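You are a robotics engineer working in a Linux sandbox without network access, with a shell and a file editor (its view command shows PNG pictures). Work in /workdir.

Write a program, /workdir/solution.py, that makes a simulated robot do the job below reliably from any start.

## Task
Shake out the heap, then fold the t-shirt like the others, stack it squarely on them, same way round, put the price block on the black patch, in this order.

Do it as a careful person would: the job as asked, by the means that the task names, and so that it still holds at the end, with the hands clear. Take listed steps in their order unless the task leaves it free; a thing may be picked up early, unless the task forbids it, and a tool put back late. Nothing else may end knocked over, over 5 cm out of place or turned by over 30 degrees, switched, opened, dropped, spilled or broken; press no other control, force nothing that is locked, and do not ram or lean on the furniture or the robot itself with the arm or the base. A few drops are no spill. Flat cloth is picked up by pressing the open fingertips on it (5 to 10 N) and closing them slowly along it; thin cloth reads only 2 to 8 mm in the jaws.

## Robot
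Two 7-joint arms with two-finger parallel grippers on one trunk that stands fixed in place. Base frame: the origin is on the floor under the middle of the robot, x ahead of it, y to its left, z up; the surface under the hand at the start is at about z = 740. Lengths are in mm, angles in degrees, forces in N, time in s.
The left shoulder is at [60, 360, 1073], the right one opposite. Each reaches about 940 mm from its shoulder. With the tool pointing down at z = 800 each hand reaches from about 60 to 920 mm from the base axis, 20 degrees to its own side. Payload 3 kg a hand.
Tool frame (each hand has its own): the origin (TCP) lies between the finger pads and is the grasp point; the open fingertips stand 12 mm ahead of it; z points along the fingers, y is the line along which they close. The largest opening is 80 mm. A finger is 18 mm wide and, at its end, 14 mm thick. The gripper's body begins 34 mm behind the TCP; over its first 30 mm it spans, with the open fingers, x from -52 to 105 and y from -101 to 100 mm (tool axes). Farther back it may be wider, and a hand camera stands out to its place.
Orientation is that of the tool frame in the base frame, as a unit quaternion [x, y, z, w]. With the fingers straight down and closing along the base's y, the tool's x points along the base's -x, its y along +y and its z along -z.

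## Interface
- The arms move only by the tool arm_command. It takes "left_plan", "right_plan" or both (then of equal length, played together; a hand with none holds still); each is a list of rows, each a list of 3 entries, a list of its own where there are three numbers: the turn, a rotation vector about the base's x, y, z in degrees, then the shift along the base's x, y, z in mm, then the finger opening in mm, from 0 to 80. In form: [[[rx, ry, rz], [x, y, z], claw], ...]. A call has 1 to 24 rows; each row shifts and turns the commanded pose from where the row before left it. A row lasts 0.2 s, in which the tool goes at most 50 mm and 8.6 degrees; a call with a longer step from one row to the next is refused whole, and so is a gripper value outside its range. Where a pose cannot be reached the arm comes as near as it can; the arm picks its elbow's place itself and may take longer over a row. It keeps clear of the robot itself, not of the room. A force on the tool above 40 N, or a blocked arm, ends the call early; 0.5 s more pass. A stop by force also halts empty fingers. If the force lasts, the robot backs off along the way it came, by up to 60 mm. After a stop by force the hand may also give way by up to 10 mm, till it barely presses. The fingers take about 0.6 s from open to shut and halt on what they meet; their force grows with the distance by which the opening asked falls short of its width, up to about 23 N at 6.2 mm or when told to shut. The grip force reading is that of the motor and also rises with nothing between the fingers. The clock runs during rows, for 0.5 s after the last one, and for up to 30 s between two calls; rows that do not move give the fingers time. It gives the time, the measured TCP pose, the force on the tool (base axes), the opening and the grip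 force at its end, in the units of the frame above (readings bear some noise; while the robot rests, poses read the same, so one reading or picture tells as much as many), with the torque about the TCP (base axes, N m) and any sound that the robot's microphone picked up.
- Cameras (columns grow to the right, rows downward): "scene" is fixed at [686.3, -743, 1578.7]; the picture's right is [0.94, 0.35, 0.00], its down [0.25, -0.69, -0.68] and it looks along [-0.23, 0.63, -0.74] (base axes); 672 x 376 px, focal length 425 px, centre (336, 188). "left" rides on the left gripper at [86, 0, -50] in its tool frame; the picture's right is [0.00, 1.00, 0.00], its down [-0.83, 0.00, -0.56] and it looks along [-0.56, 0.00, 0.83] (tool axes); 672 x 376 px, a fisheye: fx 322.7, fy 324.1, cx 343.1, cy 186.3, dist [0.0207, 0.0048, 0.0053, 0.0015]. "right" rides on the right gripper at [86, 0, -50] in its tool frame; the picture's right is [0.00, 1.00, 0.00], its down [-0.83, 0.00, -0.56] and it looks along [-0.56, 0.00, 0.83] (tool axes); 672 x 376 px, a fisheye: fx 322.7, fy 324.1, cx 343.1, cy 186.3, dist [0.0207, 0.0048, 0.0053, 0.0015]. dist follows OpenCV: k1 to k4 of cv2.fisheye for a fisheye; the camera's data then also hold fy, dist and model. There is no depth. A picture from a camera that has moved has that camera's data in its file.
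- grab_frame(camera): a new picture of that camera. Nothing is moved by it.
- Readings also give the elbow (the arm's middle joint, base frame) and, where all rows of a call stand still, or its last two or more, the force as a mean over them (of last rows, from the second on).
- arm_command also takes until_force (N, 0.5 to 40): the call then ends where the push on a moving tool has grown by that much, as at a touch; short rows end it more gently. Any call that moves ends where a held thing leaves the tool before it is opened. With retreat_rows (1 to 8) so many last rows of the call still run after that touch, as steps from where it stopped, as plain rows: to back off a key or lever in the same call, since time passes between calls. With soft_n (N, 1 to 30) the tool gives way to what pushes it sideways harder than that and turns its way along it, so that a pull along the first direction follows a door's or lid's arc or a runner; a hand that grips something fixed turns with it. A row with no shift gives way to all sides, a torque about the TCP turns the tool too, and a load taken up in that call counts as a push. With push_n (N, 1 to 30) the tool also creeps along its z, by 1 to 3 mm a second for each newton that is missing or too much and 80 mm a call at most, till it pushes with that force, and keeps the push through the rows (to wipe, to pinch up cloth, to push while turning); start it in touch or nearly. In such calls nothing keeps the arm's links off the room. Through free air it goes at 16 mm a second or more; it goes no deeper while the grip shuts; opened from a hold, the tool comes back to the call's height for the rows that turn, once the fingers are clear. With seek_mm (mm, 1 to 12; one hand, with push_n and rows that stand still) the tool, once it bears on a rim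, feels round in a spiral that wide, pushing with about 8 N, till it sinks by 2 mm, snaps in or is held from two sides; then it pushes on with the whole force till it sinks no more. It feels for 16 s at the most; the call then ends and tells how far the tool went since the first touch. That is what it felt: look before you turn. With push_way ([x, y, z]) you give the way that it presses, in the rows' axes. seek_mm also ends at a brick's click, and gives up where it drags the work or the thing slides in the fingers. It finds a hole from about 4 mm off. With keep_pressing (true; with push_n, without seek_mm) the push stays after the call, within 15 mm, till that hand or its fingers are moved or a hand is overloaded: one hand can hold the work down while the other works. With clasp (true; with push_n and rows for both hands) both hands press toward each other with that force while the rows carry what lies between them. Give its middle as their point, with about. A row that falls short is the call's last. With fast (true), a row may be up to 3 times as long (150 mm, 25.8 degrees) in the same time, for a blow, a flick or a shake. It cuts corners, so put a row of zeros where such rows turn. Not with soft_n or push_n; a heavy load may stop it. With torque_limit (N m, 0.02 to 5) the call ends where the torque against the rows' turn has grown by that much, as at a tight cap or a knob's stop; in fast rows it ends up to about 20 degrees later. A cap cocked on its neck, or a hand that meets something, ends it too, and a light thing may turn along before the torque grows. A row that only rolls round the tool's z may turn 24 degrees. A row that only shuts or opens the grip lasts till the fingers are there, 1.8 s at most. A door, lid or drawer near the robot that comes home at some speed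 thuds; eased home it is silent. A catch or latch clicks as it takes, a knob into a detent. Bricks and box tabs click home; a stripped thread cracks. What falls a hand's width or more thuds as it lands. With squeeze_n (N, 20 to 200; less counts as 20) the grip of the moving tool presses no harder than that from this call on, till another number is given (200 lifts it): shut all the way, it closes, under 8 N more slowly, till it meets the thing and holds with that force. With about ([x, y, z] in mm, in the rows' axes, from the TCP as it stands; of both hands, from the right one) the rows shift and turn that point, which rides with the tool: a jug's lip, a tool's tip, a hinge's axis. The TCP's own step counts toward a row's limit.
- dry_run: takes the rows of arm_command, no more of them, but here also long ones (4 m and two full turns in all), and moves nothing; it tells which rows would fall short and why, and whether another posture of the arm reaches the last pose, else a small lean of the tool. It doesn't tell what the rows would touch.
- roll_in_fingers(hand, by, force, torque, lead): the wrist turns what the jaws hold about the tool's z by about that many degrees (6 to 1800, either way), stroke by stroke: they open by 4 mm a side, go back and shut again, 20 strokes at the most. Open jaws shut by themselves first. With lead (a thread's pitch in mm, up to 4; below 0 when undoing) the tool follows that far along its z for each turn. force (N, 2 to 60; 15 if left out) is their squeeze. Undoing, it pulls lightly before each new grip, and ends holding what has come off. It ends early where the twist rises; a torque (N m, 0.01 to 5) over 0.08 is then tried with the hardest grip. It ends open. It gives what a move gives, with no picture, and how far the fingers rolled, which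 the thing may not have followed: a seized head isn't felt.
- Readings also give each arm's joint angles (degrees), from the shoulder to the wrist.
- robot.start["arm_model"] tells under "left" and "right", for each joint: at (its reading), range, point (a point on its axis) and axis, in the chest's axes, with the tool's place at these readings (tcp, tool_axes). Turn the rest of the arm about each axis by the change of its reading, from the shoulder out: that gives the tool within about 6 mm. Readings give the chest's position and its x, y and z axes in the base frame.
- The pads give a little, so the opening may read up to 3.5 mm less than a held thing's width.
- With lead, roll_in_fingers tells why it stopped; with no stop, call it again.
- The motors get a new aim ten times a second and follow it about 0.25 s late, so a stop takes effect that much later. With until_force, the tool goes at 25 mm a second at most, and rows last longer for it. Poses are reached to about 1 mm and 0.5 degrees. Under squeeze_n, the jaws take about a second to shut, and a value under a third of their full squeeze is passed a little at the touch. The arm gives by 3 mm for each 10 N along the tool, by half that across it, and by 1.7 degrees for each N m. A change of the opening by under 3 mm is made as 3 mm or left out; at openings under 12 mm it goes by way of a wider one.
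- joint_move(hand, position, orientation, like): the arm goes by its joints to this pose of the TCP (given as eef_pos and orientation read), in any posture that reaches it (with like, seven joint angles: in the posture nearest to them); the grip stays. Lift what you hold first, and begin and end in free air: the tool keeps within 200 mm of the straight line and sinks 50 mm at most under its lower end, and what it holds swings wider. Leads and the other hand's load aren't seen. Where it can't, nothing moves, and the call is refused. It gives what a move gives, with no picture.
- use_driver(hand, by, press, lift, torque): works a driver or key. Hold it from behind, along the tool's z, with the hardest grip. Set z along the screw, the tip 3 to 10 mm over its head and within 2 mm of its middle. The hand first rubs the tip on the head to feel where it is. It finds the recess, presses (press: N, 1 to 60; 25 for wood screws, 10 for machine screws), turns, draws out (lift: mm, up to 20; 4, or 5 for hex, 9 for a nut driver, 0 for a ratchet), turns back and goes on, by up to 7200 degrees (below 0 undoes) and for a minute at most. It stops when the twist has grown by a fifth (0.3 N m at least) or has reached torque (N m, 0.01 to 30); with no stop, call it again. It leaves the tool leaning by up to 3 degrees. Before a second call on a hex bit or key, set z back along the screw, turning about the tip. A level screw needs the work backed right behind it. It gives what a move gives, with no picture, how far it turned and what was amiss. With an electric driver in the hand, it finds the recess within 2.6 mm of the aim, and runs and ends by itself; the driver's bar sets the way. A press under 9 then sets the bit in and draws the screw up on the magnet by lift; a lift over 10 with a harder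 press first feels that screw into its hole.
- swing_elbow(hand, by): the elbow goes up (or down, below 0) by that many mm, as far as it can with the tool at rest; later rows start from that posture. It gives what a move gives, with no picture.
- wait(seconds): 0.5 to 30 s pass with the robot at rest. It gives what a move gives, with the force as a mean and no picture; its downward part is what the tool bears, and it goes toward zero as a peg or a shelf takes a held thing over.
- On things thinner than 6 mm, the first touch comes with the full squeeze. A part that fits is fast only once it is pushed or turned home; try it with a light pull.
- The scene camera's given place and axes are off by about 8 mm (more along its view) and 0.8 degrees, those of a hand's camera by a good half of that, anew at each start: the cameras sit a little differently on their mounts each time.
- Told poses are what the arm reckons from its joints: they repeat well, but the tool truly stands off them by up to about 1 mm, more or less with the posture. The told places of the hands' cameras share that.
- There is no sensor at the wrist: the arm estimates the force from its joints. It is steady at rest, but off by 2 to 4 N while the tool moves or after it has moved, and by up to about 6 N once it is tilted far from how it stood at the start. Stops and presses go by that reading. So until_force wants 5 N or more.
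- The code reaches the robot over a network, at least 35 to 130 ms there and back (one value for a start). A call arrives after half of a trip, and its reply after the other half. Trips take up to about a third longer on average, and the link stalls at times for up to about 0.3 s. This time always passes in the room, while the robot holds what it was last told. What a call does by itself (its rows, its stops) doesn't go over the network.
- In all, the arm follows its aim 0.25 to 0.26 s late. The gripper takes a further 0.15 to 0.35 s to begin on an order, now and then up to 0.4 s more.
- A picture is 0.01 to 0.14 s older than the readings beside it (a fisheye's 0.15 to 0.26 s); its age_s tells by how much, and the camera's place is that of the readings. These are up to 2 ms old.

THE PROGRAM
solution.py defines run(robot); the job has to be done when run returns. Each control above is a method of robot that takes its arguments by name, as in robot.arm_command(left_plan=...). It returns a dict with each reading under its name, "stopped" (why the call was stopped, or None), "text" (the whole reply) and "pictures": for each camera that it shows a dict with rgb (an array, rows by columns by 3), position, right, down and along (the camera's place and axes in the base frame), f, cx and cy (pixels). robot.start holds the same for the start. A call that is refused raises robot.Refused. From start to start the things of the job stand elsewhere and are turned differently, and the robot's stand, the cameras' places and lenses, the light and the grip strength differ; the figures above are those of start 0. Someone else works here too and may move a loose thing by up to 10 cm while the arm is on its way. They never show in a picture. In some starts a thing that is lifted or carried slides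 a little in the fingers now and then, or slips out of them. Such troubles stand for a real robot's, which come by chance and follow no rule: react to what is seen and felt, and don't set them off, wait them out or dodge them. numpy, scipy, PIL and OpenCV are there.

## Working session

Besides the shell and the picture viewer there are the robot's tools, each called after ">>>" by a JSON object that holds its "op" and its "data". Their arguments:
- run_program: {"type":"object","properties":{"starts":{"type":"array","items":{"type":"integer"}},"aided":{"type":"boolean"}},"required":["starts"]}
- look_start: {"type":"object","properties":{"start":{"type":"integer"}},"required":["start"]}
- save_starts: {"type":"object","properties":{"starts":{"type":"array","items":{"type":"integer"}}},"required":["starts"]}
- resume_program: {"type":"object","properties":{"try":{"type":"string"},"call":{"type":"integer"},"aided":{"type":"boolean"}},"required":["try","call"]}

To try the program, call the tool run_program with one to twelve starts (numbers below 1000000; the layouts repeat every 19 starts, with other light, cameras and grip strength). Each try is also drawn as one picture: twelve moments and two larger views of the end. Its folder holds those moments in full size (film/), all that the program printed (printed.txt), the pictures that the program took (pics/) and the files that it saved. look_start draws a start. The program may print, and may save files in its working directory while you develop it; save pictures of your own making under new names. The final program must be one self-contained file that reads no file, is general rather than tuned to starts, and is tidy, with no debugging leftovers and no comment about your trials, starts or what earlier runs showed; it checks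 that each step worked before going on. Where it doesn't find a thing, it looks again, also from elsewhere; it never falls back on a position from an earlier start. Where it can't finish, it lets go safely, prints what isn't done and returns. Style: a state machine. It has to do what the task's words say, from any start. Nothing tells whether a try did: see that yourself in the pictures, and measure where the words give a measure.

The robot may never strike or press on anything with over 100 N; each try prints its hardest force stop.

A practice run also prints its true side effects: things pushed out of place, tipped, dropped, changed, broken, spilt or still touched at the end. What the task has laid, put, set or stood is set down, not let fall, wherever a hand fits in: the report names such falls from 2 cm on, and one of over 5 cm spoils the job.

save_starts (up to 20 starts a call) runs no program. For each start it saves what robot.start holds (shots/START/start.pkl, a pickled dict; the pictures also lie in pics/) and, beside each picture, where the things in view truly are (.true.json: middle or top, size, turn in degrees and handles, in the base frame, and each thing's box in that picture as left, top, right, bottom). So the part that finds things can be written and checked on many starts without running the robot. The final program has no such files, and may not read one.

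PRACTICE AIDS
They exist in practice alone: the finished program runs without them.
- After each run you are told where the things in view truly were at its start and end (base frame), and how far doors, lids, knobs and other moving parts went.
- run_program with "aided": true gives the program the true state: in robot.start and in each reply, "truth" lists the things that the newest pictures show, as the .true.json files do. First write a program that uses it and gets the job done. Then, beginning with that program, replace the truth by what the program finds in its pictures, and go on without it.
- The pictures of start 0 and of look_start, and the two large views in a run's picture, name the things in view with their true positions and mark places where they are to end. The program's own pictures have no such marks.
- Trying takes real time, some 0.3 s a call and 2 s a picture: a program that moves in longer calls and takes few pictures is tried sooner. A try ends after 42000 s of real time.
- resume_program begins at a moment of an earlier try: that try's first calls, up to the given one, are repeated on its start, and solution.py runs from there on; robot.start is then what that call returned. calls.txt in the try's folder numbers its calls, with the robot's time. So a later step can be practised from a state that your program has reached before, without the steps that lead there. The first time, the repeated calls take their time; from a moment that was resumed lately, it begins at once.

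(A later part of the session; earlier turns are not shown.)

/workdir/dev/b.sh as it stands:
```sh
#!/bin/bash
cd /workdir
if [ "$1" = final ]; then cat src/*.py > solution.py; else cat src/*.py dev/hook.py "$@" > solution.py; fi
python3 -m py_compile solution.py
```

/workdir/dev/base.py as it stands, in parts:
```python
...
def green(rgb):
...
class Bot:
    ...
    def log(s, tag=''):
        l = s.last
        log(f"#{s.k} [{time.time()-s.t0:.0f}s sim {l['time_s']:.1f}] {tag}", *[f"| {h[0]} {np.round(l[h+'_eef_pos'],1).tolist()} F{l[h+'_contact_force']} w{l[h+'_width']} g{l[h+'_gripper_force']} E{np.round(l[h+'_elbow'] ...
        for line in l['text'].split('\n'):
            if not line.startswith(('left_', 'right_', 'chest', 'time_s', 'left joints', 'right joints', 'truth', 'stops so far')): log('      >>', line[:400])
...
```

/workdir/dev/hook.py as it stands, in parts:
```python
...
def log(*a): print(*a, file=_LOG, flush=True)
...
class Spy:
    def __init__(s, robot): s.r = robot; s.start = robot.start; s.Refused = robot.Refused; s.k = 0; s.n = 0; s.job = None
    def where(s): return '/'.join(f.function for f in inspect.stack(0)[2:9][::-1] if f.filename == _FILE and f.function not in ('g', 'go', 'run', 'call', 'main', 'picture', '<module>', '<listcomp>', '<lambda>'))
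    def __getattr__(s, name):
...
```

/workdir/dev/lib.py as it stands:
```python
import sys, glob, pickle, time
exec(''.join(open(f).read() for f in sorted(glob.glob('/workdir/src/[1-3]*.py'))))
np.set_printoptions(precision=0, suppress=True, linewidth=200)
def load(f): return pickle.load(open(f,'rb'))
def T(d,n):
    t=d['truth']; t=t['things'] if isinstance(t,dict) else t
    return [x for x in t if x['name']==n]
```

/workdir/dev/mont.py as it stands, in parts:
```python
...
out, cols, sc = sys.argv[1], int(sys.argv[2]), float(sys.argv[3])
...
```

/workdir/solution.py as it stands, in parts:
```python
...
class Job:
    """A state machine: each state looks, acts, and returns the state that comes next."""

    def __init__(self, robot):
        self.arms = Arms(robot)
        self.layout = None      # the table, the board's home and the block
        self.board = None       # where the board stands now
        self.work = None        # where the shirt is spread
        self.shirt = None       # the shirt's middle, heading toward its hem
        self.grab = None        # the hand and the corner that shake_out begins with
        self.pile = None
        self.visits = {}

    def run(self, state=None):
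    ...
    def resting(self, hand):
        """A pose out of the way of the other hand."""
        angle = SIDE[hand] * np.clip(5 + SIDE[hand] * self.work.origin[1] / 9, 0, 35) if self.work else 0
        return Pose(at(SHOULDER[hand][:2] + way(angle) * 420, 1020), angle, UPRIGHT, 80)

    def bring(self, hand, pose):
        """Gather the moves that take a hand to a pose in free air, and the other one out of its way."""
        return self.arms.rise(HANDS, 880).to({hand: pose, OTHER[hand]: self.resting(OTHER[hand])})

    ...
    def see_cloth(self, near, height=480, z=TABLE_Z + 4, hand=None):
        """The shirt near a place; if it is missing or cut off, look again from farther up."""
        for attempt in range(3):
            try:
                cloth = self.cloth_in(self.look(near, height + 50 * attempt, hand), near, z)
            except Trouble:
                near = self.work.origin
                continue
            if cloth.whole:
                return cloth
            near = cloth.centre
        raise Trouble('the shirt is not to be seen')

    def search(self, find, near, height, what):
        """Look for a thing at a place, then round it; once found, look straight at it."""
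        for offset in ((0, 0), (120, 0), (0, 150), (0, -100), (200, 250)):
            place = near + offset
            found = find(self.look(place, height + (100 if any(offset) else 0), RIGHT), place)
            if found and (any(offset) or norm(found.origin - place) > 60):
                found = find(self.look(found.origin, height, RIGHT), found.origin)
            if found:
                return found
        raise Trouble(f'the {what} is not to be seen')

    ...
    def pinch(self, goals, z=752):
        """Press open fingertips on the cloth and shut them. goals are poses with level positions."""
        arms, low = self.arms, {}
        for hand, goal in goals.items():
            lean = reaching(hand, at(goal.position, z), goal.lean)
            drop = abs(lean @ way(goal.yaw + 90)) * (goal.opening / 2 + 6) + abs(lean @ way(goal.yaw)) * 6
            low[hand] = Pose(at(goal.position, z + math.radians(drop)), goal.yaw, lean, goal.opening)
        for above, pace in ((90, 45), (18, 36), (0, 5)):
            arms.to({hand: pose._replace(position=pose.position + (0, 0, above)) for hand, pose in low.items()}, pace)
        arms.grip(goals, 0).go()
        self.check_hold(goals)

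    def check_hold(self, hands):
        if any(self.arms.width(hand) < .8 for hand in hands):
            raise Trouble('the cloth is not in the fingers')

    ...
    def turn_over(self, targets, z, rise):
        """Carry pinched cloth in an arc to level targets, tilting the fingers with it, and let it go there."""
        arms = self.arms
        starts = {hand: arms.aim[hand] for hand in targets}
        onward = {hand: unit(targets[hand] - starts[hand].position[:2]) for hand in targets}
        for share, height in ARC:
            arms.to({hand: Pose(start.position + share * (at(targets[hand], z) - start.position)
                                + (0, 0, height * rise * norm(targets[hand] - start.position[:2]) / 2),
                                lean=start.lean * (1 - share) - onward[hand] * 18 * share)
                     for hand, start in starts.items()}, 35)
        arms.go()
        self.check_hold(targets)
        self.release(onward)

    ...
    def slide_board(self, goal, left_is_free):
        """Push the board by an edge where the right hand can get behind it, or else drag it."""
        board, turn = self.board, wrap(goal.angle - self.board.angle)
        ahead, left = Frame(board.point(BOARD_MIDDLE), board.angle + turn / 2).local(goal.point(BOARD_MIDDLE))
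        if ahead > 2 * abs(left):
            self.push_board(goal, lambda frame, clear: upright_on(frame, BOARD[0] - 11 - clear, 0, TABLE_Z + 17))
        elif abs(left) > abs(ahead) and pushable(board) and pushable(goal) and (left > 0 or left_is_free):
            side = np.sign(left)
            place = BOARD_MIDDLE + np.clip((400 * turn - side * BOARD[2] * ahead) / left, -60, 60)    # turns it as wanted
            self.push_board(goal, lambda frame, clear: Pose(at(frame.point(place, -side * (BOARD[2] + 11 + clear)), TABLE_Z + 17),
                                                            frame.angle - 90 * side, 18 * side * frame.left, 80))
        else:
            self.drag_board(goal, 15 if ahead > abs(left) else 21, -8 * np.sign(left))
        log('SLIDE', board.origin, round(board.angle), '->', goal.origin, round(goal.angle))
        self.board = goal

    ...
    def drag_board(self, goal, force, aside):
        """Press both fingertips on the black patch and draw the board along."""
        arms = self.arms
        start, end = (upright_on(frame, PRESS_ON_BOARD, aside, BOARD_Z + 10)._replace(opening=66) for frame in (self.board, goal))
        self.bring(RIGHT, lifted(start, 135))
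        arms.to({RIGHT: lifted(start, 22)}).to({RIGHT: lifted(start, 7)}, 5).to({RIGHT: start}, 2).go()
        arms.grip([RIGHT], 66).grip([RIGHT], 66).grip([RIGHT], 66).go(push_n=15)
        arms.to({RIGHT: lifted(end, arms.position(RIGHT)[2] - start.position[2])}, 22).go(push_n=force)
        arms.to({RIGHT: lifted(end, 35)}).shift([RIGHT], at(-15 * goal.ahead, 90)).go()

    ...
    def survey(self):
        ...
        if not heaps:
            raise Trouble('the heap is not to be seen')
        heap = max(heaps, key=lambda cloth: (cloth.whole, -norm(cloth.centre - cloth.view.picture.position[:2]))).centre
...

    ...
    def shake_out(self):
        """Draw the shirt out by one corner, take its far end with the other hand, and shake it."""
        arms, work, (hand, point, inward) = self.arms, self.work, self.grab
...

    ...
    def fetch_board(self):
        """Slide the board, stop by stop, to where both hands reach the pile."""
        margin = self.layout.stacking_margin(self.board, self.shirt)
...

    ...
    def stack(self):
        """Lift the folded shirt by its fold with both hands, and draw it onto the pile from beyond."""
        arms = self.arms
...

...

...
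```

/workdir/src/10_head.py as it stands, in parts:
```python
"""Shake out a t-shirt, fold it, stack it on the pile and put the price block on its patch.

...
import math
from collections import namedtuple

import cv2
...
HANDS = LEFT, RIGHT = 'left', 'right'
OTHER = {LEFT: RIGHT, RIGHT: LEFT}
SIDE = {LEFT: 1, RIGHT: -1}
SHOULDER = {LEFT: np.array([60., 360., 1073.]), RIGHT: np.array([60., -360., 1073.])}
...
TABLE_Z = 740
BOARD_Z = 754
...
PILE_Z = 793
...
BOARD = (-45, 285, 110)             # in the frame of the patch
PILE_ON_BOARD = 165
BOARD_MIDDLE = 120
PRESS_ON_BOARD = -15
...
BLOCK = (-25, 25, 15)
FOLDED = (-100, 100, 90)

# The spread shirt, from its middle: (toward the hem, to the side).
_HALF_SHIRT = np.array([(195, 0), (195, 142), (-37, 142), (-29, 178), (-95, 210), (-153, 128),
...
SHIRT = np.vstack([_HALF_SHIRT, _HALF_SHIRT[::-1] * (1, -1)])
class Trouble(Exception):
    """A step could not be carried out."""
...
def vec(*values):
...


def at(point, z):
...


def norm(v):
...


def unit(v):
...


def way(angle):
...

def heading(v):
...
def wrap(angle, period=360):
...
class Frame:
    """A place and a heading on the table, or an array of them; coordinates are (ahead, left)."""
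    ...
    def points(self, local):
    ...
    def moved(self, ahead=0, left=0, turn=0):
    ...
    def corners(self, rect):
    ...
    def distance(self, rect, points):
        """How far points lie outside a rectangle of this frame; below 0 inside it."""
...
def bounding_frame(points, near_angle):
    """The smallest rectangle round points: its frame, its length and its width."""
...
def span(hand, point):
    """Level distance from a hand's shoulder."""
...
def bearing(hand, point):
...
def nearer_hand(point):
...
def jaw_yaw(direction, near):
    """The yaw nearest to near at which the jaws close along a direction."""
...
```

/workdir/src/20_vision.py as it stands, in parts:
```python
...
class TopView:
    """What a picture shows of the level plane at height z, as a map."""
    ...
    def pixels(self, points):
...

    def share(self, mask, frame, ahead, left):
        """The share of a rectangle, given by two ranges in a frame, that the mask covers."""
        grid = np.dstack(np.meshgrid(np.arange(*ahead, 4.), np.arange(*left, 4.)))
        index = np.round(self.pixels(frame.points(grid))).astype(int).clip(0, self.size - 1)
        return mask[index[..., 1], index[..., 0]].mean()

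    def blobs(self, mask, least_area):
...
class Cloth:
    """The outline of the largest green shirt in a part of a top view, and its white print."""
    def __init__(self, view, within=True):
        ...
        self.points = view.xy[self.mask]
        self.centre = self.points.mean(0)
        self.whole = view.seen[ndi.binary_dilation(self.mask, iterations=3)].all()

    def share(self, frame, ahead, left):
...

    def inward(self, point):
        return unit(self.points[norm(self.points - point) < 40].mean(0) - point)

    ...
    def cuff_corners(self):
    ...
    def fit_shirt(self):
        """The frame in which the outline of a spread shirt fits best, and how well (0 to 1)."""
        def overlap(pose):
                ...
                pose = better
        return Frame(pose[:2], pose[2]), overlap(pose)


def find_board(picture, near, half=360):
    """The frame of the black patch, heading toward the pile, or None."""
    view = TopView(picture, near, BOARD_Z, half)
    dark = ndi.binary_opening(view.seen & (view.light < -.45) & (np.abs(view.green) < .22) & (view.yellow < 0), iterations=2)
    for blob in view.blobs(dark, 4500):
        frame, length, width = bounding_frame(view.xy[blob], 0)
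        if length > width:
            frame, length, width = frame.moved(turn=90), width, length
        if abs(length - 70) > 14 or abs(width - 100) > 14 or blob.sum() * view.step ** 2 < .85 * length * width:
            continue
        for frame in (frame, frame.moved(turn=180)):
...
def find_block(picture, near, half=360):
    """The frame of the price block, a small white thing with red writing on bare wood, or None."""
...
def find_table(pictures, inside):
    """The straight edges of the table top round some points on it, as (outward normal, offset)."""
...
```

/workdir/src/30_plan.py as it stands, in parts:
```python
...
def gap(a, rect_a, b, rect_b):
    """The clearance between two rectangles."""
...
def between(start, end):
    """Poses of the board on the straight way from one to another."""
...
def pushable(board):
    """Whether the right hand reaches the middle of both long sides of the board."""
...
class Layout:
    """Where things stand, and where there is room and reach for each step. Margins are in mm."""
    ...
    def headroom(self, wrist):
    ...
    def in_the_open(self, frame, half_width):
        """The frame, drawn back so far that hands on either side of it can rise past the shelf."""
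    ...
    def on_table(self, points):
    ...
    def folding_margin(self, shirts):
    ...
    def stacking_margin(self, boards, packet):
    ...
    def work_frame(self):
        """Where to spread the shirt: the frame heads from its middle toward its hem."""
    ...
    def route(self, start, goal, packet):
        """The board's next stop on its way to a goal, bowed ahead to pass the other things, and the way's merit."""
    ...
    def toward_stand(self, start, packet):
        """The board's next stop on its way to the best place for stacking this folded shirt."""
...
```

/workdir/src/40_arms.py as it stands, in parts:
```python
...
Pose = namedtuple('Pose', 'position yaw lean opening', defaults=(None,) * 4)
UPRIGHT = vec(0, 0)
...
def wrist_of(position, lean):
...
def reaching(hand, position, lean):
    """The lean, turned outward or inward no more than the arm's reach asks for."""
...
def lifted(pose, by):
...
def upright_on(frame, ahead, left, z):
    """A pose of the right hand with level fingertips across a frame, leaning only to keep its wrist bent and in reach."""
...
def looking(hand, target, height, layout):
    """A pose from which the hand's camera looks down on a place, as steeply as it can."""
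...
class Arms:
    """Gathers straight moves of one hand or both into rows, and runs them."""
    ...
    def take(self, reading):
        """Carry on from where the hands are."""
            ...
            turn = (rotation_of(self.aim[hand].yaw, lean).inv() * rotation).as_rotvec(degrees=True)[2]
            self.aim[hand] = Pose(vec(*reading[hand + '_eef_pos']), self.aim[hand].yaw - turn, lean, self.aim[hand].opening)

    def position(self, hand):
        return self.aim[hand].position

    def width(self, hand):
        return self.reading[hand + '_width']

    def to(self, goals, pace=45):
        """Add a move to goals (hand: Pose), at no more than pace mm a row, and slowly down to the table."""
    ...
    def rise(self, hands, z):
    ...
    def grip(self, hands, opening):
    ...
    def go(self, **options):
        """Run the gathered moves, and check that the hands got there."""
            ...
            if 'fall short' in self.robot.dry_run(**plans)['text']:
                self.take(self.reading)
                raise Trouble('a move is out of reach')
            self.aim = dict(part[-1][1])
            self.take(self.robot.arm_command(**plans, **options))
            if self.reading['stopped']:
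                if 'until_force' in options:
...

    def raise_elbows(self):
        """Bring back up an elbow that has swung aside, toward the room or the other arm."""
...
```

```bash
cd /workdir && cp src/50_job.py dev/old_50_job.py && cat > src/50_job.py <<'E'

# ---------------------------------------------------------------- the job

STEPS = ('shake out the heap', 'fold the t-shirt', 'stack it on the pile', 'put the price block on the patch')
MOST_VISITS = 18
MOST_FOLDINGS = 4
# The path of a fold, as (share of the way, share of the height).
ARC = ((.12, .48), (.3, .84), (.5, 1), (.7, .85), (.88, .5), (1, 0))
SLEEVE_FOLD = 94
HEM_TARGET = (173, 46)
HEM_COMB = 18
DABS = (165, 100, 35)


class Job:
    """A state machine: each state looks, acts, and returns the state that comes next."""

    def __init__(self, robot):
        self.arms = Arms(robot)
        self.layout = None      # the table, the board's home and the block
        self.board = None       # where the board stands now
        self.work = None        # where the shirt is spread
        self.cloth = None       # the shirt as last seen
        self.shirt = None       # its middle, heading away from the collar
        self.grabs = {}         # for each hand, the corner that it takes next
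        self.hanging = None     # how far the shirt hangs from these corners
        self.pile = None
        self.slides = 0
        self.done = 0           # how many of the STEPS are done
        self.given_up = False
        self.visits = Counter()
        self.after_trouble = {self.draw_out: self.check_spread, self.shake_out: self.check_spread,
                              self.fold_sleeves: self.check_spread, self.fold_side: self.check_strip,
                              self.press_sides: self.check_strip, self.fold_half: self.check_strip,
                              self.stack: self.check_packet}

    def run(self, state):
        while state:
            self.visits[state] += 1
            if self.visits[state] <= MOST_VISITS:
                state = self.attempt(state)
            elif self.layout and not self.given_up:
                self.given_up, state = True, self.return_board
            else:
                break
        self.attempt(self.park)
        if self.layout and not self.board_is_home(40):
            print('Not done: slide the board back to its place')
        print('\n'.join('Not done: ' + step for step in STEPS[self.done:]) or 'Done')

    def attempt(self, state):
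        try:
            return state()
        except (Trouble, self.arms.robot.Refused) as trouble:
            print(f'{state.__name__}: {trouble}')
            self.let_go()
            return self.after_trouble.get(state, state)

    def let_go(self):
        """Bring down what the hands hold, open them and lift them clear."""
        arms = self.arms
        holding = [hand for hand in HANDS if arms.reading[hand + '_gripper_force'] > 8]

        def carry_back():
            middle = np.mean([arms.position(hand) for hand in holding], axis=0)
            if middle[2] > 880:
                arms.shift(holding, at(self.work.origin, min(middle[2], 1050)) - middle)
                arms.to({hand: Pose(at(arms.position(hand), 850), lean=UPRIGHT) for hand in holding}).go()

        def set_down():
            arms.to({hand: Pose(at(arms.position(hand), 762)) for hand in holding}, 4).go(until_force=8)
        for step in ([carry_back, set_down] if holding else []) + [lambda: arms.grip(holding, 70).go(), lambda: arms.rise(HANDS, 880).go()]:
            arms.forget()
            with suppress(Trouble, arms.robot.Refused):
                step()
        arms.forget()

    # -------- looking

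    def resting(self, hand):
        """A pose out of the way of the other hand."""
        angle = SIDE[hand] * np.clip(5 + SIDE[hand] * self.work.origin[1] / 9, 0, 35) if self.work else 0
        return Pose(at(SHOULDER[hand][:2] + way(angle) * 420, 1020), angle, UPRIGHT, 80)

    def bring(self, hand, pose):
        """Gather the moves that take a hand to a pose in free air, and the other one out of its way."""
        return self.arms.rise(HANDS, 880).to({hand: pose, OTHER[hand]: self.resting(OTHER[hand])})

    def look(self, target, height, hand=None):
        hand = hand or nearer_hand(target)
        self.bring(hand, looking(hand, target, height, self.layout)).go()
        self.arms.raise_elbows()
        return self.arms.picture(hand)

    def cloth_in(self, picture, near, z=TABLE_Z + 4):
        """The shirt in a picture, as against the pile."""
        view, camera = TopView(picture, near, z), picture.position
        at_pile_height = camera[:2] + (view.xy - camera[:2]) * (camera[2] - PILE_Z + 12) / (camera[2] - z)
        return Cloth(view, self.board.moved(PILE_ON_BOARD).distance(FOLDED, at_pile_height) > 25)

    def see_cloth(self, height, z=TABLE_Z + 4, hand=None):
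        """Look at the shirt; if it is missing or cut off, look again from elsewhere."""
        near, places = self.shirt.origin, [self.work.point(*offset) for offset in ((0, 0), (0, 250), (0, -250), (200, 0))]
        for attempt in range(5):
            try:
                self.cloth = self.cloth_in(self.look(near, min(height + 50 * attempt, 580), hand), near, z)
            except Trouble:
                near, hand = places[attempt % 4], None
                continue
            near = self.cloth.centre
            if self.cloth.whole or attempt > 2:
                return self.cloth
        raise Trouble('the shirt is not to be seen')

    def search(self, find, near, height, what):
        """Look for a thing at a place, then round it; once found, look straight at it."""
        for offset in ((0, 0), (120, 0), (0, 150), (0, -100), (200, 250)):
            place = near + offset
            found = find(self.look(place, height + (100 if any(offset) else 0), RIGHT), place)
            if found and (any(offset) or norm(found.origin - place) > 60):
                found = find(self.look(found.origin, height, RIGHT), found.origin)
            if found:
                return found
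        raise Trouble(f'the {what} is not to be seen')

    def see_board(self):
        self.board = self.search(find_board, self.board.point(40), 380, 'board')
        return self.board

    def see_block(self):
        self.layout.block = self.search(find_block, self.layout.block.origin, 280, 'price block')
        return self.layout.block

    def see_packet(self):
        """The length and width of the folded shirt, or None if it is not folded neatly."""
        cloth = self.see_cloth(350, TABLE_Z + 16, RIGHT)
        self.shirt, length, width = bounding_frame(cloth.points, self.shirt.angle)
        slack = 0 if self.visits[self.fold_sleeves] < MOST_FOLDINGS else 25
        log('PACKET', self.shirt.origin, round(self.shirt.angle), round(length), round(width), 'fill', round(cloth.area / length / width, 2))
        if abs(length - 200) < 25 + slack and abs(width - 183) < 24 + slack and cloth.area > (length - 16 - slack) * (width - 16):
            return length, width
        return None

    def see_pile(self, z):
        centre = self.board.point(PILE_ON_BOARD)
        view = TopView(self.look(centre, 380, RIGHT), centre, z, 220)
        return Cloth(view, self.board.distance(BOARD, view.xy) < 45)

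    # -------- handling cloth

    def pinch(self, goals, z=752):
        """Press open fingertips on the cloth and shut them. goals are poses with level positions."""
        arms, low = self.arms, {}
        for hand, goal in goals.items():
            lean = reaching(hand, at(goal.position, z), goal.lean)
            drop = abs(lean @ way(goal.yaw + 90)) * (goal.opening / 2 + 6) + abs(lean @ way(goal.yaw)) * 6
            low[hand] = Pose(at(goal.position, z + math.radians(drop)), goal.yaw, lean, goal.opening)
        arms.to({hand: lifted(pose, 110) for hand, pose in low.items()}).go()
        if not self.cloth.still_shows(arms.picture(hand), goal.position):
            raise Trouble('the shirt has moved')
        for above, pace in ((55, 45), (18, 12), (0, 5)):
            arms.to({hand: lifted(pose, above) for hand, pose in low.items()}, pace)
        arms.grip(goals, 0).go()
        self.check_hold(goals)

    def check_hold(self, hands):
        if any(self.arms.width(hand) < .8 for hand in hands):
            raise Trouble('the cloth is not in the fingers')

    def corner_pose(self, hand, corner, near_yaw, inward=None):
        """The pose for pinching a corner of the cloth, with the jaws closing along inward."""
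        point = corner + 10 * self.cloth.inward(corner)
        inward = self.cloth.inward(corner) if inward is None else inward
        return Pose(point, jaw_yaw(inward, near_yaw), 3 * inward, 36)

    def pinch_corner(self, hand, corner, inward=None):
        goal = self.corner_pose(hand, corner, bearing(hand, corner) - 20 * SIDE[hand], inward)
        self.bring(hand, goal._replace(position=at(goal.position, 900)))
        self.pinch({hand: goal})

    def pinch_far_edge(self, frame, z, opening):
        """Pinch the far edge of folded cloth near both its ends. Returns a frame between the hands, and half their distance."""
        ahead, left = frame.local(self.cloth.points).T
        end = left[ahead > ahead.max() - 50]
        middle, half = (end.max() + end.min()) / 2, max(np.ptp(end) / 2 - 14, 68)
        goals = {}
        for hand, side in SIDE.items():
            across = middle + side * half
            edge = ahead[np.abs(left - across) < 12].max(initial=ahead.max() - 40)
            goals[hand] = Pose(frame.point(edge - 12, across), frame.angle - 90 * side, -4 * frame.ahead, opening)
        self.arms.rise(HANDS, 900).to({hand: goal._replace(position=at(goal.position + 70 * SIDE[hand] * frame.left, 930))
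                                       for hand, goal in goals.items()})
        self.pinch(goals, z)
        return Frame((goals[LEFT].position + goals[RIGHT].position) / 2, frame.angle), half

    def turn_over(self, targets, z, rise, comb):
        """Carry pinched cloth in an arc to level targets, tilting the fingers with it, and let it go there."""
        arms = self.arms
        starts = {hand: arms.aim[hand] for hand in targets}
        onward = {hand: unit(targets[hand] - starts[hand].position[:2]) for hand in targets}
        for share, height in ARC:
            arms.to({hand: Pose(start.position + share * (at(targets[hand], z) - start.position)
                                + (0, 0, height * rise * norm(targets[hand] - start.position[:2]) / 2),
                                lean=start.lean * (1 - share) - onward[hand] * 18 * share)
                     for hand, start in starts.items()}, 35)
        arms.go()
        self.check_hold(targets)
        self.release({hand: at(comb * direction, 0) for hand, direction in onward.items()})

    def release(self, strokes, opening=20):
        """Open the fingers and stroke the pinched edge flat with them."""
        self.arms.grip(strokes, opening)
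        self.arms.to({hand: Pose(self.arms.position(hand) + stroke, lean=UPRIGHT) for hand, stroke in strokes.items()}, 14)
        self.arms.shift(strokes, vec(0, 0, 70)).go()

    # -------- moving the board

    def board_is_home(self, within):
        board, home = self.board, self.layout.home
        return norm(board.point(BOARD_MIDDLE) - home.point(BOARD_MIDDLE)) < within and abs(wrap(board.angle - home.angle)) < within / 2

    def slide_board(self, goal, left_is_free):
        """Push the board by an edge where the right hand can get behind it, or else drag it."""
        board, turn = self.board, wrap(goal.angle - self.board.angle)
        ahead, left = Frame(board.point(BOARD_MIDDLE), board.angle + turn / 2).local(goal.point(BOARD_MIDDLE))
        side, pushing = np.sign(left), None
        if ahead > 2 * abs(left):
            def pushing(frame, clear):
                return upright_on(frame, BOARD[0] - 11 - clear, 0, TABLE_Z + 17)
        elif abs(left) > abs(ahead) and pushable(board) and pushable(goal) and (left > 0 or left_is_free):
            place = BOARD_MIDDLE + np.clip((400 * turn - side * BOARD[2] * ahead) / left, -60, 60)    # turns it as wanted

            def pushing(frame, clear):
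                return Pose(at(frame.point(place, -side * (BOARD[2] + 11 + clear)), TABLE_Z + 17),
                            frame.angle - 90 * side, 18 * side * frame.left, 80)
        poses = between(board, goal)
        path = pushing and [pushing(board, 20)] + [pushing(poses[i], 0) for i in range(len(poses.angle))] + [pushing(goal, 20)]
        log('SLIDE', board.origin, round(board.angle), '->', goal.origin, round(goal.angle), 'push' if path else 'drag')
        self.slides += 1
        if path and all(gap(Frame(pose.position[:2], pose.yaw), OPEN_FINGERS, self.layout.block, BLOCK) > 12 for pose in path):
            self.push_board(path)
        else:
            self.drag_board(goal, 15 if ahead > abs(left) else 21, -8 * side)
        self.board = goal

    def push_board(self, path):
        arms = self.arms
        self.bring(RIGHT, lifted(path[0], 140))
        arms.to({RIGHT: lifted(path[0], 60)}).to({RIGHT: lifted(path[0], 18)}).to({RIGHT: path[0]}, 5).to({RIGHT: path[1]}, 7)
        for pose in path[2:]:
            arms.to({RIGHT: pose}, 15)
        arms.to({RIGHT: lifted(path[-1], 125)}).go()

    def drag_board(self, goal, force, aside):
        """Press both fingertips on the black patch and draw the board along."""
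        arms = self.arms
        start, end = (upright_on(frame, PRESS_ON_BOARD, aside, BOARD_Z + 10)._replace(opening=66) for frame in (self.board, goal))
        self.bring(RIGHT, lifted(start, 135))
        arms.to({RIGHT: lifted(start, 55)}).to({RIGHT: lifted(start, 22)}).to({RIGHT: lifted(start, 7)}, 5).to({RIGHT: start}, 2).go()
        arms.grip([RIGHT], 66).grip([RIGHT], 66).grip([RIGHT], 66).go(push_n=15)
        arms.to({RIGHT: lifted(end, arms.position(RIGHT)[2] - start.position[2])}, 22).go(push_n=force)
        arms.to({RIGHT: lifted(end, 35)}).shift([RIGHT], at(-15 * goal.ahead, 90)).go()

    # -------- states: finding things and spreading the shirt

    def survey(self):
        arms, pictures = self.arms, []
        shift = 30 * (self.visits[self.survey] - 1) % 120
        for x, lean in ((440 + shift, UPRIGHT), (400 + shift, vec(-25, 0))):
            arms.to({hand: Pose(vec(x, 250 * SIDE[hand], 1200 - shift), 0, lean, 80) for hand in HANDS}).go()
            pictures += [arms.picture(hand) for hand in HANDS]
        middle = vec(600, -150)
        boards, blocks = ([found for found in (find(picture, middle, 640) for picture in pictures[::-1]) if found]
                          for find in (find_board, find_block))
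        self.board = boards[0] if boards else Frame(middle, 0)
        home = self.see_board()
        block = blocks[0] if blocks else self.search(find_block, home.point(0, 150), 300, 'price block')
        heaps = []
        for picture in pictures:
            with suppress(Trouble):
                heaps.append(self.cloth_in(picture, picture.position[:2] + (250, 0), TABLE_Z + 30))
        if not heaps:
            raise Trouble('the heap is not to be seen')
        heap = max(heaps, key=lambda cloth: (cloth.whole, -norm(cloth.centre - cloth.view.picture.position[:2]))).centre
        edges = find_table(pictures, np.array([heap, home.origin, home.point(PILE_ON_BOARD), block.origin]))
        self.layout = Layout(edges, home, block)
        self.work = self.layout.work_frame()
        self.shirt = Frame(heap, self.work.angle)
        return self.check_spread

    def check_spread(self):
        """Go on once the shirt lies open, face down, with its hem away from the robot; else choose where to take it."""
        work, cloth = self.work, self.see_cloth(480 if self.cloth else 380)
        self.shirt, overlap = cloth.fit_shirt()
        self.done = 0
        hem, cuffs = cloth.hem(), cloth.cuffs()
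        log('SPREAD', self.shirt.origin, round(self.shirt.angle), round(overlap, 3), hem and (hem[0].origin, round(hem[0].angle), round(hem[1])), 'cuffs', cuffs, 'print', cloth.print_area, 'margin', round(self.layout.folding_margin(self.shirt)))
        if hem and abs(wrap(hem[0].angle - work.angle, 180)) < 60:
            frame, width = hem
            if frame.ahead @ work.ahead > 0:
                if cloth.print_area > 700:
                    return self.turn_face_down(frame)
                if overlap > .88 and self.layout.folding_margin(self.shirt) > -25:
                    self.done = 1
                    return self.fold_sleeves
            if self.take_both([frame.point(0, side * width / 2) for side in (1, -1)], BY_THE_HEM):
                return self.shake_out
        elif cuffs and self.take_both(cuffs, BY_THE_CUFFS):
            return self.shake_out
        return self.take_one()

    def take_both(self, corners, hanging):
        """Share two corners out between the hands, if both are in reach."""
        self.grabs, self.hanging = dict(zip(HANDS, sorted(corners, key=lambda corner: -corner @ self.work.left))), hanging
        return (all(330 < span(hand, corner) < 850 for hand, corner in self.grabs.items())
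                and unit(self.grabs[LEFT] - self.grabs[RIGHT]) @ self.work.left > .45 and self.fresh_grabs())

    def take_one(self):
        """Choose a corner that sticks out, best that of a cuff."""
        cloth = self.cloth
        cuffs = cloth.cuff_corners()

        def merit(corner):
            point, bluntness = corner
            is_cuff = any(norm(point - cuff) < 5 for cuff in cuffs)
            reach = span(nearer_hand(point), point)
            return (norm(point - cloth.centre) - 200 * bluntness + 50 * is_cuff - 3 * max(0, reach - 800, 330 - reach)
                    - 3 * max(0, 15 - self.layout.on_table(point)))
        for point, _ in sorted(cloth.corners(.5), key=merit, reverse=True):
            self.grabs = {LEFT if 330 < span(LEFT, point) < 830 else RIGHT: point}
            if self.fresh_grabs():
                return self.draw_out
        raise Trouble('the shirt shows no corner to take')

    def fresh_grabs(self):
        """Whether the chosen corners have not been missed too often."""
        return all(sum(norm(corner - missed) < 15 for missed in self.misses) < 2 for corner in self.grabs.values())

    def turn_face_down(self, hem):
        """The shirt lies face up: have one hand draw it out by the cuff on the other hand's side."""
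        cuffs = {hand: self.cloth.tip(-SIDE[hand] * hem.left - .4 * hem.ahead) for hand in HANDS}
        hand = min(HANDS, key=lambda hand: span(hand, cuffs[hand]))
        self.grabs = {hand: cuffs[hand]}
        return self.draw_out if self.fresh_grabs() else self.take_one()

    def draw_out(self):
        """Draw the shirt out by one corner, take its far end with the other hand, and shake it."""
        arms, work, [(hand, corner)] = self.arms, self.work, self.grabs.items()
        other, side = OTHER[hand], SIDE[hand]
        self.misses.append(corner)
        self.pinch_corner(hand, corner)
        arms.to({hand: Pose(at(corner * .8 + work.point(20, -130 * side) * .2, 980), lean=UPRIGHT)})
        free = self.layout.in_the_open(work.moved(20, -125 * side), 25)
        for point, z in ((free.point(0, 25 * side), 1080), (free.point(0, 25 * side), 1230), (free.point(0, -25 * side), 1190),
                         (work.point(20, -70 * side), 1080), (work.point(20, 210 * side), 830), (work.point(20, 270 * side), 790)):
            arms.to({hand: Pose(at(point, z), work.angle - 50 * side, UPRIGHT)})
        arms.to({other: looking(other, work.point(20, -130 * side), 350, self.layout)}).go()
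        self.shirt = work
        self.check_hold([hand])
        self.cloth = self.cloth_in(arms.picture(other), work.origin)
        tip = self.cloth.tip(-work.left * side)
        if not 260 < norm(tip - arms.position(hand)[:2]) < 500:
            raise Trouble('the shirt is not drawn out')
        self.pinch({other: self.corner_pose(other, tip, work.angle + 45 * side)})
        return self.shake_and_lay(BY_THE_CUFFS)

    def shake_out(self):
        """Take the shirt by two corners and shake it."""
        work = self.work
        goals = {hand: self.corner_pose(hand, corner, work.angle - 30 * SIDE[hand]) for hand, corner in self.grabs.items()}
        self.misses += self.grabs.values()
        self.arms.to({hand: goal._replace(position=at(goal.position + SIDE[hand] * 50 * work.left, 950)) for hand, goal in goals.items()})
        self.pinch(goals)
        return self.shake_and_lay(self.hanging)

    def shake_and_lay(self, hanging):
        """Stretch the cloth between the hands, shake it, and lay it by drawing it over the table."""
        arms, work, (length, end) = self.arms, self.work, hanging
        across = (arms.position(LEFT) - arms.position(RIGHT))[:2]
        turn, half, onward = wrap(work.angle + 90 - heading(across)), norm(across) / 2, np.sign(end)
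        yaws = {hand: work.angle + side * np.clip(side * (arms.aim[hand].yaw + turn - work.angle), -90, 45) for hand, side in SIDE.items()}

        def both(frame, z):
            return {hand: Pose(at(frame.point(0, side * half), z), yaws[hand], UPRIGHT) for hand, side in SIDE.items()}
        top, free = TABLE_Z + length + 12, self.layout.in_the_open(work, half)
        self.shirt, self.misses = work, []
        arms.rise(HANDS, 900).to(both(free, 1060)).to(both(free, top + 50)).go()
        self.check_hold(HANDS)
        for _ in range(2):
            arms.to(both(free, top + 120), 140).grip(HANDS, 0).to(both(free, top + 40), 140).grip(HANDS, 0)
        arms.go(fast=True)
        self.check_hold(HANDS)
        for back, z in ((length + 35, top + 10), (length - 15, top - 80), (70, 800), (0, 768)):
            arms.to(both(work.moved(end - onward * back), z))
        arms.go()
        self.release({hand: at(12 * onward * work.ahead, 7) for hand in HANDS}, 40)
        return self.check_spread

    # -------- states: folding

    def fold_sleeves(self):
        """Turn each sleeve over the back, which takes the side of the shirt along."""
        shirt, cloth = self.shirt, self.cloth
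        ahead, left = shirt.local(cloth.points).T
        for hand, side in SIDE.items():
            index = np.argmax(np.where(ahead < 15, side * left - .3 * ahead, -1e3))
            self.pinch_corner(hand, cloth.points[index], -side * shirt.left)
            a, b = shirt.local(self.arms.position(hand)[:2])
            self.turn_over({hand: shirt.point(a - 5, 2 * SLEEVE_FOLD * side - b)}, 767, .9, 28)
        self.tucks = 0
        return self.check_strip

    def check_strip(self):
        """With the sleeves in, see whether a corner of the hem still sticks out."""
        cloth = self.see_cloth(450, TABLE_Z + 7)
        self.shirt, width = cloth.fit_strip(self.shirt)
        ahead, left = self.shirt.local(cloth.points).T
        log('STRIP', self.shirt.origin, round(self.shirt.angle, 1), round(width), [(a, *[int(x) for x in cloth.sides(self.shirt, a)]) for a in range(-150, 200, 45)], round(ahead.max()))
        if not (158 < width < 204 and 140 < ahead.max() < 225 and np.abs(left[ahead < 0]).max() < 112) or self.tucks > 4:
            return self.check_spread
        for side in (1, -1):
            index = np.argmax(np.where(ahead > 45, side * left + .2 * ahead, -1e3))
            if side * left[index] > 106:
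                self.grabs = {nearer_hand(cloth.points[index]): cloth.points[index]}
                return self.fold_side
        return self.press_sides

    def fold_side(self):
        shirt, [(hand, corner)] = self.shirt, self.grabs.items()
        side = np.sign(shirt.local(corner)[1])
        self.tucks += 1
        self.pinch_corner(hand, corner, -side * shirt.left)
        self.turn_over({hand: shirt.point(HEM_TARGET[0], side * HEM_TARGET[1])}, 764, .75, HEM_COMB)
        return self.check_strip

    def press_sides(self):
        """Crease the long folds with the fingertips, so that they stay shut when the shirt is lifted."""
        arms, shirt = self.arms, self.shirt

        def both(ahead, z, apart=67):
            left, right = self.cloth.sides(shirt, ahead)
            half = max((left - right) / 2 - 10, apart)
            return {hand: Pose(at(shirt.point(ahead, (left + right) / 2 + side * half), z), shirt.angle - 90 * side, UPRIGHT, 22)
                    for hand, side in SIDE.items()}
        end = shirt.local(self.cloth.points)[:, 0].max()
        if DABS:
            arms.rise(HANDS, 900).to(both(end - DABS[0], 930, 150)).to(both(end - DABS[0], 815))
        for back in DABS:
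            arms.to(both(end - back, 785)).to(both(end - back, 768)).to(both(end - back, 754), 7).grip(HANDS, 22).to(both(end - back, 785))
        arms.go()
        return self.fold_half

    def fold_half(self):
        """Bring the hem up to the collar."""
        shirt = self.shirt
        self.tucks += 1
        _, half = self.pinch_far_edge(shirt, 753, 36)
        self.turn_over({hand: shirt.point(-145, side * max(half - 3, 68)) for hand, side in SIDE.items()}, 772, .85, 28)
        self.shirt = shirt.moved(-95)
        return self.check_packet

    def check_packet(self):
        if not self.see_packet():
            return self.check_spread if self.board_is_home(30) else self.take_off
        self.done, self.slides = 2, 0
        self.see_block()
        return self.fetch_board

    # -------- states: stacking

    def fetch_board(self):
        """Slide the board, stop by stop, to where both hands reach the pile."""
        self.see_board()
        margin = self.layout.stacking_margin(self.board, self.shirt)
        log('BOARD', self.board.origin, round(self.board.angle, 1), round(margin), round(gap(self.board, BOARD, self.shirt, FOLDED)), round(gap(self.board, BOARD, self.layout.block, BLOCK)))
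        if margin > -3 - 3 * self.slides:
            return self.stack
        self.slide_board(self.layout.toward_stand(self.board, self.shirt), False)
        return self.fetch_board

    def stack(self):
        """Lift the folded shirt by its fold with both hands, and draw it onto the pile from beyond."""
        arms = self.arms
        pile = self.pile = bounding_frame(self.see_pile(PILE_Z - 12).points, self.board.angle)[0]
        log('PILE', self.pile.origin, round(self.pile.angle, 1))
        size = self.see_packet()
        if not size:
            return self.take_off
        fold, half = self.pinch_far_edge(self.shirt, 755, 40)

        def both(frame, ahead, z, tilt=0):
            return {hand: Pose(at(frame.point(ahead, side * (half + 2)), z), frame.angle - 90 * side, frame.ahead * tilt)
                    for hand, side in SIDE.items()}
        for back, z in ((20, 830), (60, 895), (120, 945), (150, 1020)):
            arms.to(both(fold, -back, z), 30)
        arms.to(both(pile, 40, 1025, 15), 30).to(both(pile, 120, 1015, 30), 20).go()
        self.check_hold(HANDS)
        arms.robot.grab_frame(camera='scene')
        for ahead, z in ((120, 965), (60, 918), (0, 872), (-55, 832), (13 - size[0] / 2, 814)):
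            arms.to(both(pile, ahead, z, 30), 20)
        arms.go()
        self.release({hand: at(-15 * pile.ahead, 8) for hand in HANDS})
        return self.check_stack

    def check_stack(self):
        cloth = self.see_pile(PILE_Z + 4)
        local = self.pile.local(cloth.points)
        log('STACK', local.min(0), local.max(0))
        self.done, self.slides = 3, 0
        return self.return_board

    def take_off(self):
        return None

    def return_board(self):
        self.see_board()
        log('HOME', self.layout.home.local(self.board.point(BOARD_MIDDLE)) - (120, 0), round(self.board.angle - self.layout.home.angle, 1))
        if not self.board_is_home(min(20 + 2 * self.slides, 36)):
            self.slide_board(self.layout.route(self.board, self.layout.home, None)[0], True)
            return self.return_board
        return None if self.given_up else self.place_block if self.done == 3 else self.check_spread

    # -------- states: the price block

    def place_block(self):
        arms, board, block = self.arms, self.board, self.see_block()
        yaw, spot = jaw_yaw(block.ahead, board.angle), board.point(-4)
        tilt = max(norm(reaching(RIGHT, at(point, 765), UPRIGHT)) for point in (block.origin, spot))
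        arms.to({RIGHT: Pose(at(block.origin, 880), yaw, -tilt * way(yaw), 80)}).go()
        again = find_block(arms.picture(RIGHT), block.origin, 150)
        log('AGAIN', again and block.local(again.origin))
        if not again or norm(again.origin - block.origin) > 12:
            raise Trouble('the price block has moved')
        arms.to({RIGHT: Pose(at(block.origin, 815))}).to({RIGHT: Pose(at(block.origin, 760))}, 9).grip([RIGHT], 40).go()
        self.check_block_held()
        arms.shift([RIGHT], vec(0, 0, 24), 12).to({RIGHT: Pose(at(spot, 784), board.angle, -tilt * board.ahead)}, 25).go()
        self.check_block_held()
        arms.shift([RIGHT], vec(0, 0, -14), 3).go(until_force=6)
        arms.grip([RIGHT], 72).shift([RIGHT], vec(0, 0, 90), 30).go()
        return self.check_block

    def check_block_held(self):
        if not 44 < self.arms.width(RIGHT) < 54:
            raise Trouble('the price block is not in the fingers')

    def check_block(self):
        self.look(self.board.origin, 300, RIGHT)
        self.arms.picture(RIGHT)
        self.look(self.board.point(130), 350, RIGHT)
        self.done = 4
        return None

    def park(self):
        self.arms.rise(HANDS, 880).to({hand: self.resting(hand) for hand in HANDS}).go()


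def run(robot):
    job = Job(robot)
    job.run(job.survey)
E
python3 - <<'E'
p='/workdir/src/50_job.py'; s=open(p).read()
s=s.replace("""        self.pile = None
        self.slides = 0
""","""        self.misses = []        # corners that were reached for and not lifted
        self.pile = None
        self.tucks = self.slides = 0
""")
s=s.replace("""SLEEVE_FOLD = 94
""","""# How far the shirt hangs from two corners, and how far ahead of its middle these are laid.
BY_THE_CUFFS, BY_THE_HEM = (300, -125), (370, 182)
SLEEVE_FOLD = 94
""")
open(p,'w').write(s)
p='/workdir/src/10_head.py'; s=open(p).read()
s=s.replace("from collections import namedtuple\n","from collections import Counter, namedtuple\nfrom contextlib import suppress\n")
s=s.replace("FOLDED = (-100, 100, 90)\n","FOLDED = (-100, 100, 90)\nOPEN_FINGERS = (-12, 12, 58)\n")
open(p,'w').write(s)
p='/workdir/src/20_vision.py'; s=open(p).read()
s=s.replace('''    def share(self, mask, frame, ahead, left):
        """The share of a rectangle, given by two ranges in a frame, that the mask covers."""
        grid = np.dstack(np.meshgrid(np.arange(*ahead, 4.), np.arange(*left, 4.)))
        index = np.round(self.pixels(frame.points(grid))).astype(int).clip(0, self.size - 1)
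        return mask[index[..., 1], index[..., 0]].mean()
''','''    def sample(self, mask, points):
        index = np.round(self.pixels(points)).astype(int).clip(0, self.size - 1)
        return mask[index[..., 1], index[..., 0]]

    def share(self, mask, frame, ahead, left):
        """The share of a rectangle, given by two ranges in a frame, that the mask covers."""
        return self.sample(mask, frame.points(np.dstack(np.meshgrid(np.arange(*ahead, 4.), np.arange(*left, 4.))))).mean()
''')
s=s.replace('''        self.centre = self.points.mean(0)
''','''        self.centre = self.points.mean(0)
        self.area, self.print_area = (mask.sum() * view.step ** 2 for mask in (self.mask, self.print))
''')
s=s.replace('''    def inward(self, point):
''','''    def still_shows(self, picture, point):
        """Whether a newer picture shows the same outline round a point."""
        view = TopView(picture, point, TABLE_Z + 8, 40)
        now, before = view.green[view.seen] > .25, self.view.sample(self.mask, view.xy[view.seen])
        log('still', round((now & before).sum() / max((now | before).sum(), 1), 2), round(view.seen.mean(), 2))
        return (now & before).sum() >= .35 * (now | before).sum()

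    def sides(self, frame, ahead):
        """How far the cloth goes to the left and to the right at some way ahead in a frame."""
        along, left = frame.local(self.points).T
        off = np.abs(along - ahead)
        row = left[off < off.min() + 8]
        return row.max(), row.min()

    def inward(self, point):
''')
s=s.replace('''        return Frame(pose[:2], pose[2]), overlap(pose)
''','''        return Frame(pose[:2], pose[2]), overlap(pose)

    def fit_strip(self, frame):
        """The frame of a shirt with its sleeves folded in, from a rough one, and its width at the chest."""
        for _ in range(2):
            collar = frame.local(self.points)[:, 0].min()
            stations = np.arange(-140, 0, 15.)
            frame = frame.moved(collar - SHIRT[:, 0].min())
            left, right = np.array([self.sides(frame, ahead) for ahead in stations]).T
            slope, offset = np.polyfit(stations, (left + right) / 2, 1)
            frame = frame.moved(0, offset, math.degrees(math.atan(slope)))
        return frame, np.median(left - right)
''')
open(p,'w').write(s)
p='/workdir/src/40_arms.py'; s=open(p).read()
s=s.replace('''self.aim[hand].yaw - turn, lean, self.aim[hand].opening)

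''','''self.aim[hand].yaw - turn, lean, self.aim[hand].opening)
        self.reached = dict(self.aim)

    def forget(self):
        """Drop the moves gathered so far."""
        self.aim, self.steps = dict(self.reached), []

''')
s=s.replace("""                self.take(self.reading)
                raise Trouble('a move is out of reach')""","""                self.forget()
                raise Trouble('a move is out of reach')""")
s=s.replace("""            self.aim = dict(part[-1][1])
            self.take(self.robot.arm_command(**plans, **options))
""","""            reading = self.robot.arm_command(**plans, **options)
            self.aim = dict(part[-1][1])
            self.take(reading)
""")
open(p,'w').write(s)
E
cat > dev/full.py <<'E'

_KEYS = 'board work shirt pile'.split()
def _save(job, name):
    d = {k: getattr(job, k) for k in _KEYS}; d.update(home=job.layout.home, block=job.layout.block)
    d = {k: (v.origin, v.angle) if isinstance(v, Frame) else v for k, v in d.items()}
    d.update(edges=job.layout.edges, yaws={h: job.arms.aim[h].yaw for h in HANDS}, done=job.done)
    pickle.dump(d, open(name, 'wb'))
STOP = globals().get('STOP') or ''
def _wrap(name):
    f = getattr(Job, name)
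    def g(self):
        log(f'== {name} (after call {self.arms.robot.k})')
        if self.layout and name.startswith(('check', 'fetch', 'stack', 'return', 'place')): _save(self, f'job_{self.arms.robot.k:03d}_{name}.pkl')
        if name in STOP.split(): return None
        try: return f(self)
        except Trouble as t: log('TROUBLE', t); raise
    g.__name__ = name; setattr(Job, name, g)
for _n in 'survey check_spread draw_out shake_out fold_sleeves check_strip fold_side press_sides fold_half check_packet fetch_board stack check_stack take_off tuck_in return_board place_block check_block'.split():
    if hasattr(Job, _n): _wrap(_n)
_go = Arms.go
def _checked_go(self, **kw):
    lay = Spy.job.layout
    if lay:
        worst = min([lay.headroom(wrist_of(aim[h].position, aim[h].lean)) for _, aim in self.steps for h in HANDS] or [0])
        if worst < -5: log('SHELF', round(worst))
    return _go(self, **kw)
Arms.go = _checked_go
def main(robot):
    job = Spy.job = Job(robot); R = globals().get('RESUME')
    if 'variant' in globals(): variant(robot)
    if R:
        d = pickle.loads(bytes.fromhex(R[1])); F = lambda k: d[k] and Frame(*d[k])
        job.board, job.work, job.shirt, job.pile = F('board'), F('work'), F('shirt'), F('pile'); job.layout = Layout(d['edges'], F('home'), F('block')); job.done = d.get('done', 0)
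        job.arms.aim = {h: Pose(yaw=d['yaws'][h], opening=max(30, min(80, robot.start[h + '_width']))) for h in HANDS}; job.arms.take(robot.start); job.cloth = True
    job.run(getattr(job, R[0] if R else 'survey'))
E
sed -i 's/; s.job = None$//' dev/hook.py; sed -i "s/'<listcomp>', '<lambda>'/'<listcomp>', '<lambda>', 'attempt', '_checked_go'/; s/inspect.stack(0)\[2:9\]/inspect.stack(0)[2:11]/" dev/hook.py; sed -i 's/^exec(/def log(*a): pass\nexec(/' dev/lib.py
dev/b.sh dev/full.py; ls runs/034_start8/v_*block* runs/034_start12/v_*block* runs/034_start16/v_*block*; python3 dev/mont.py /tmp/m.png 3 .7 $(ls runs/034_start8/v_*check_block* | head -1) $(ls runs/034_start12/v_*check_block* | head -1) $(ls runs/034_start16/v_*check_block*|head -1)
```

```text
runs/034_start12/v_12_place_block.pkl
runs/034_start12/v_13_check_block.pkl
runs/034_start12/v_14_check_block.pkl
runs/034_start12/v_15_check_block.pkl
runs/034_start12/v_16_check_block.pkl
runs/034_start12/v_17_check_block.pkl
runs/034_start16/v_14_place_block.pkl
runs/034_start16/v_15_check_block.pkl
runs/034_start16/v_16_check_block.pkl
runs/034_start16/v_17_check_block.pkl
runs/034_start16/v_18_check_block.pkl
runs/034_start16/v_19_check_block.pkl
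runs/034_start8/v_15_place_block.pkl
runs/034_start8/v_16_check_block.pkl
runs/034_start8/v_17_check_block.pkl
runs/034_start8/v_18_check_block.pkl
runs/034_start8/v_19_check_block.pkl
runs/034_start8/v_20_check_block.pkl
```

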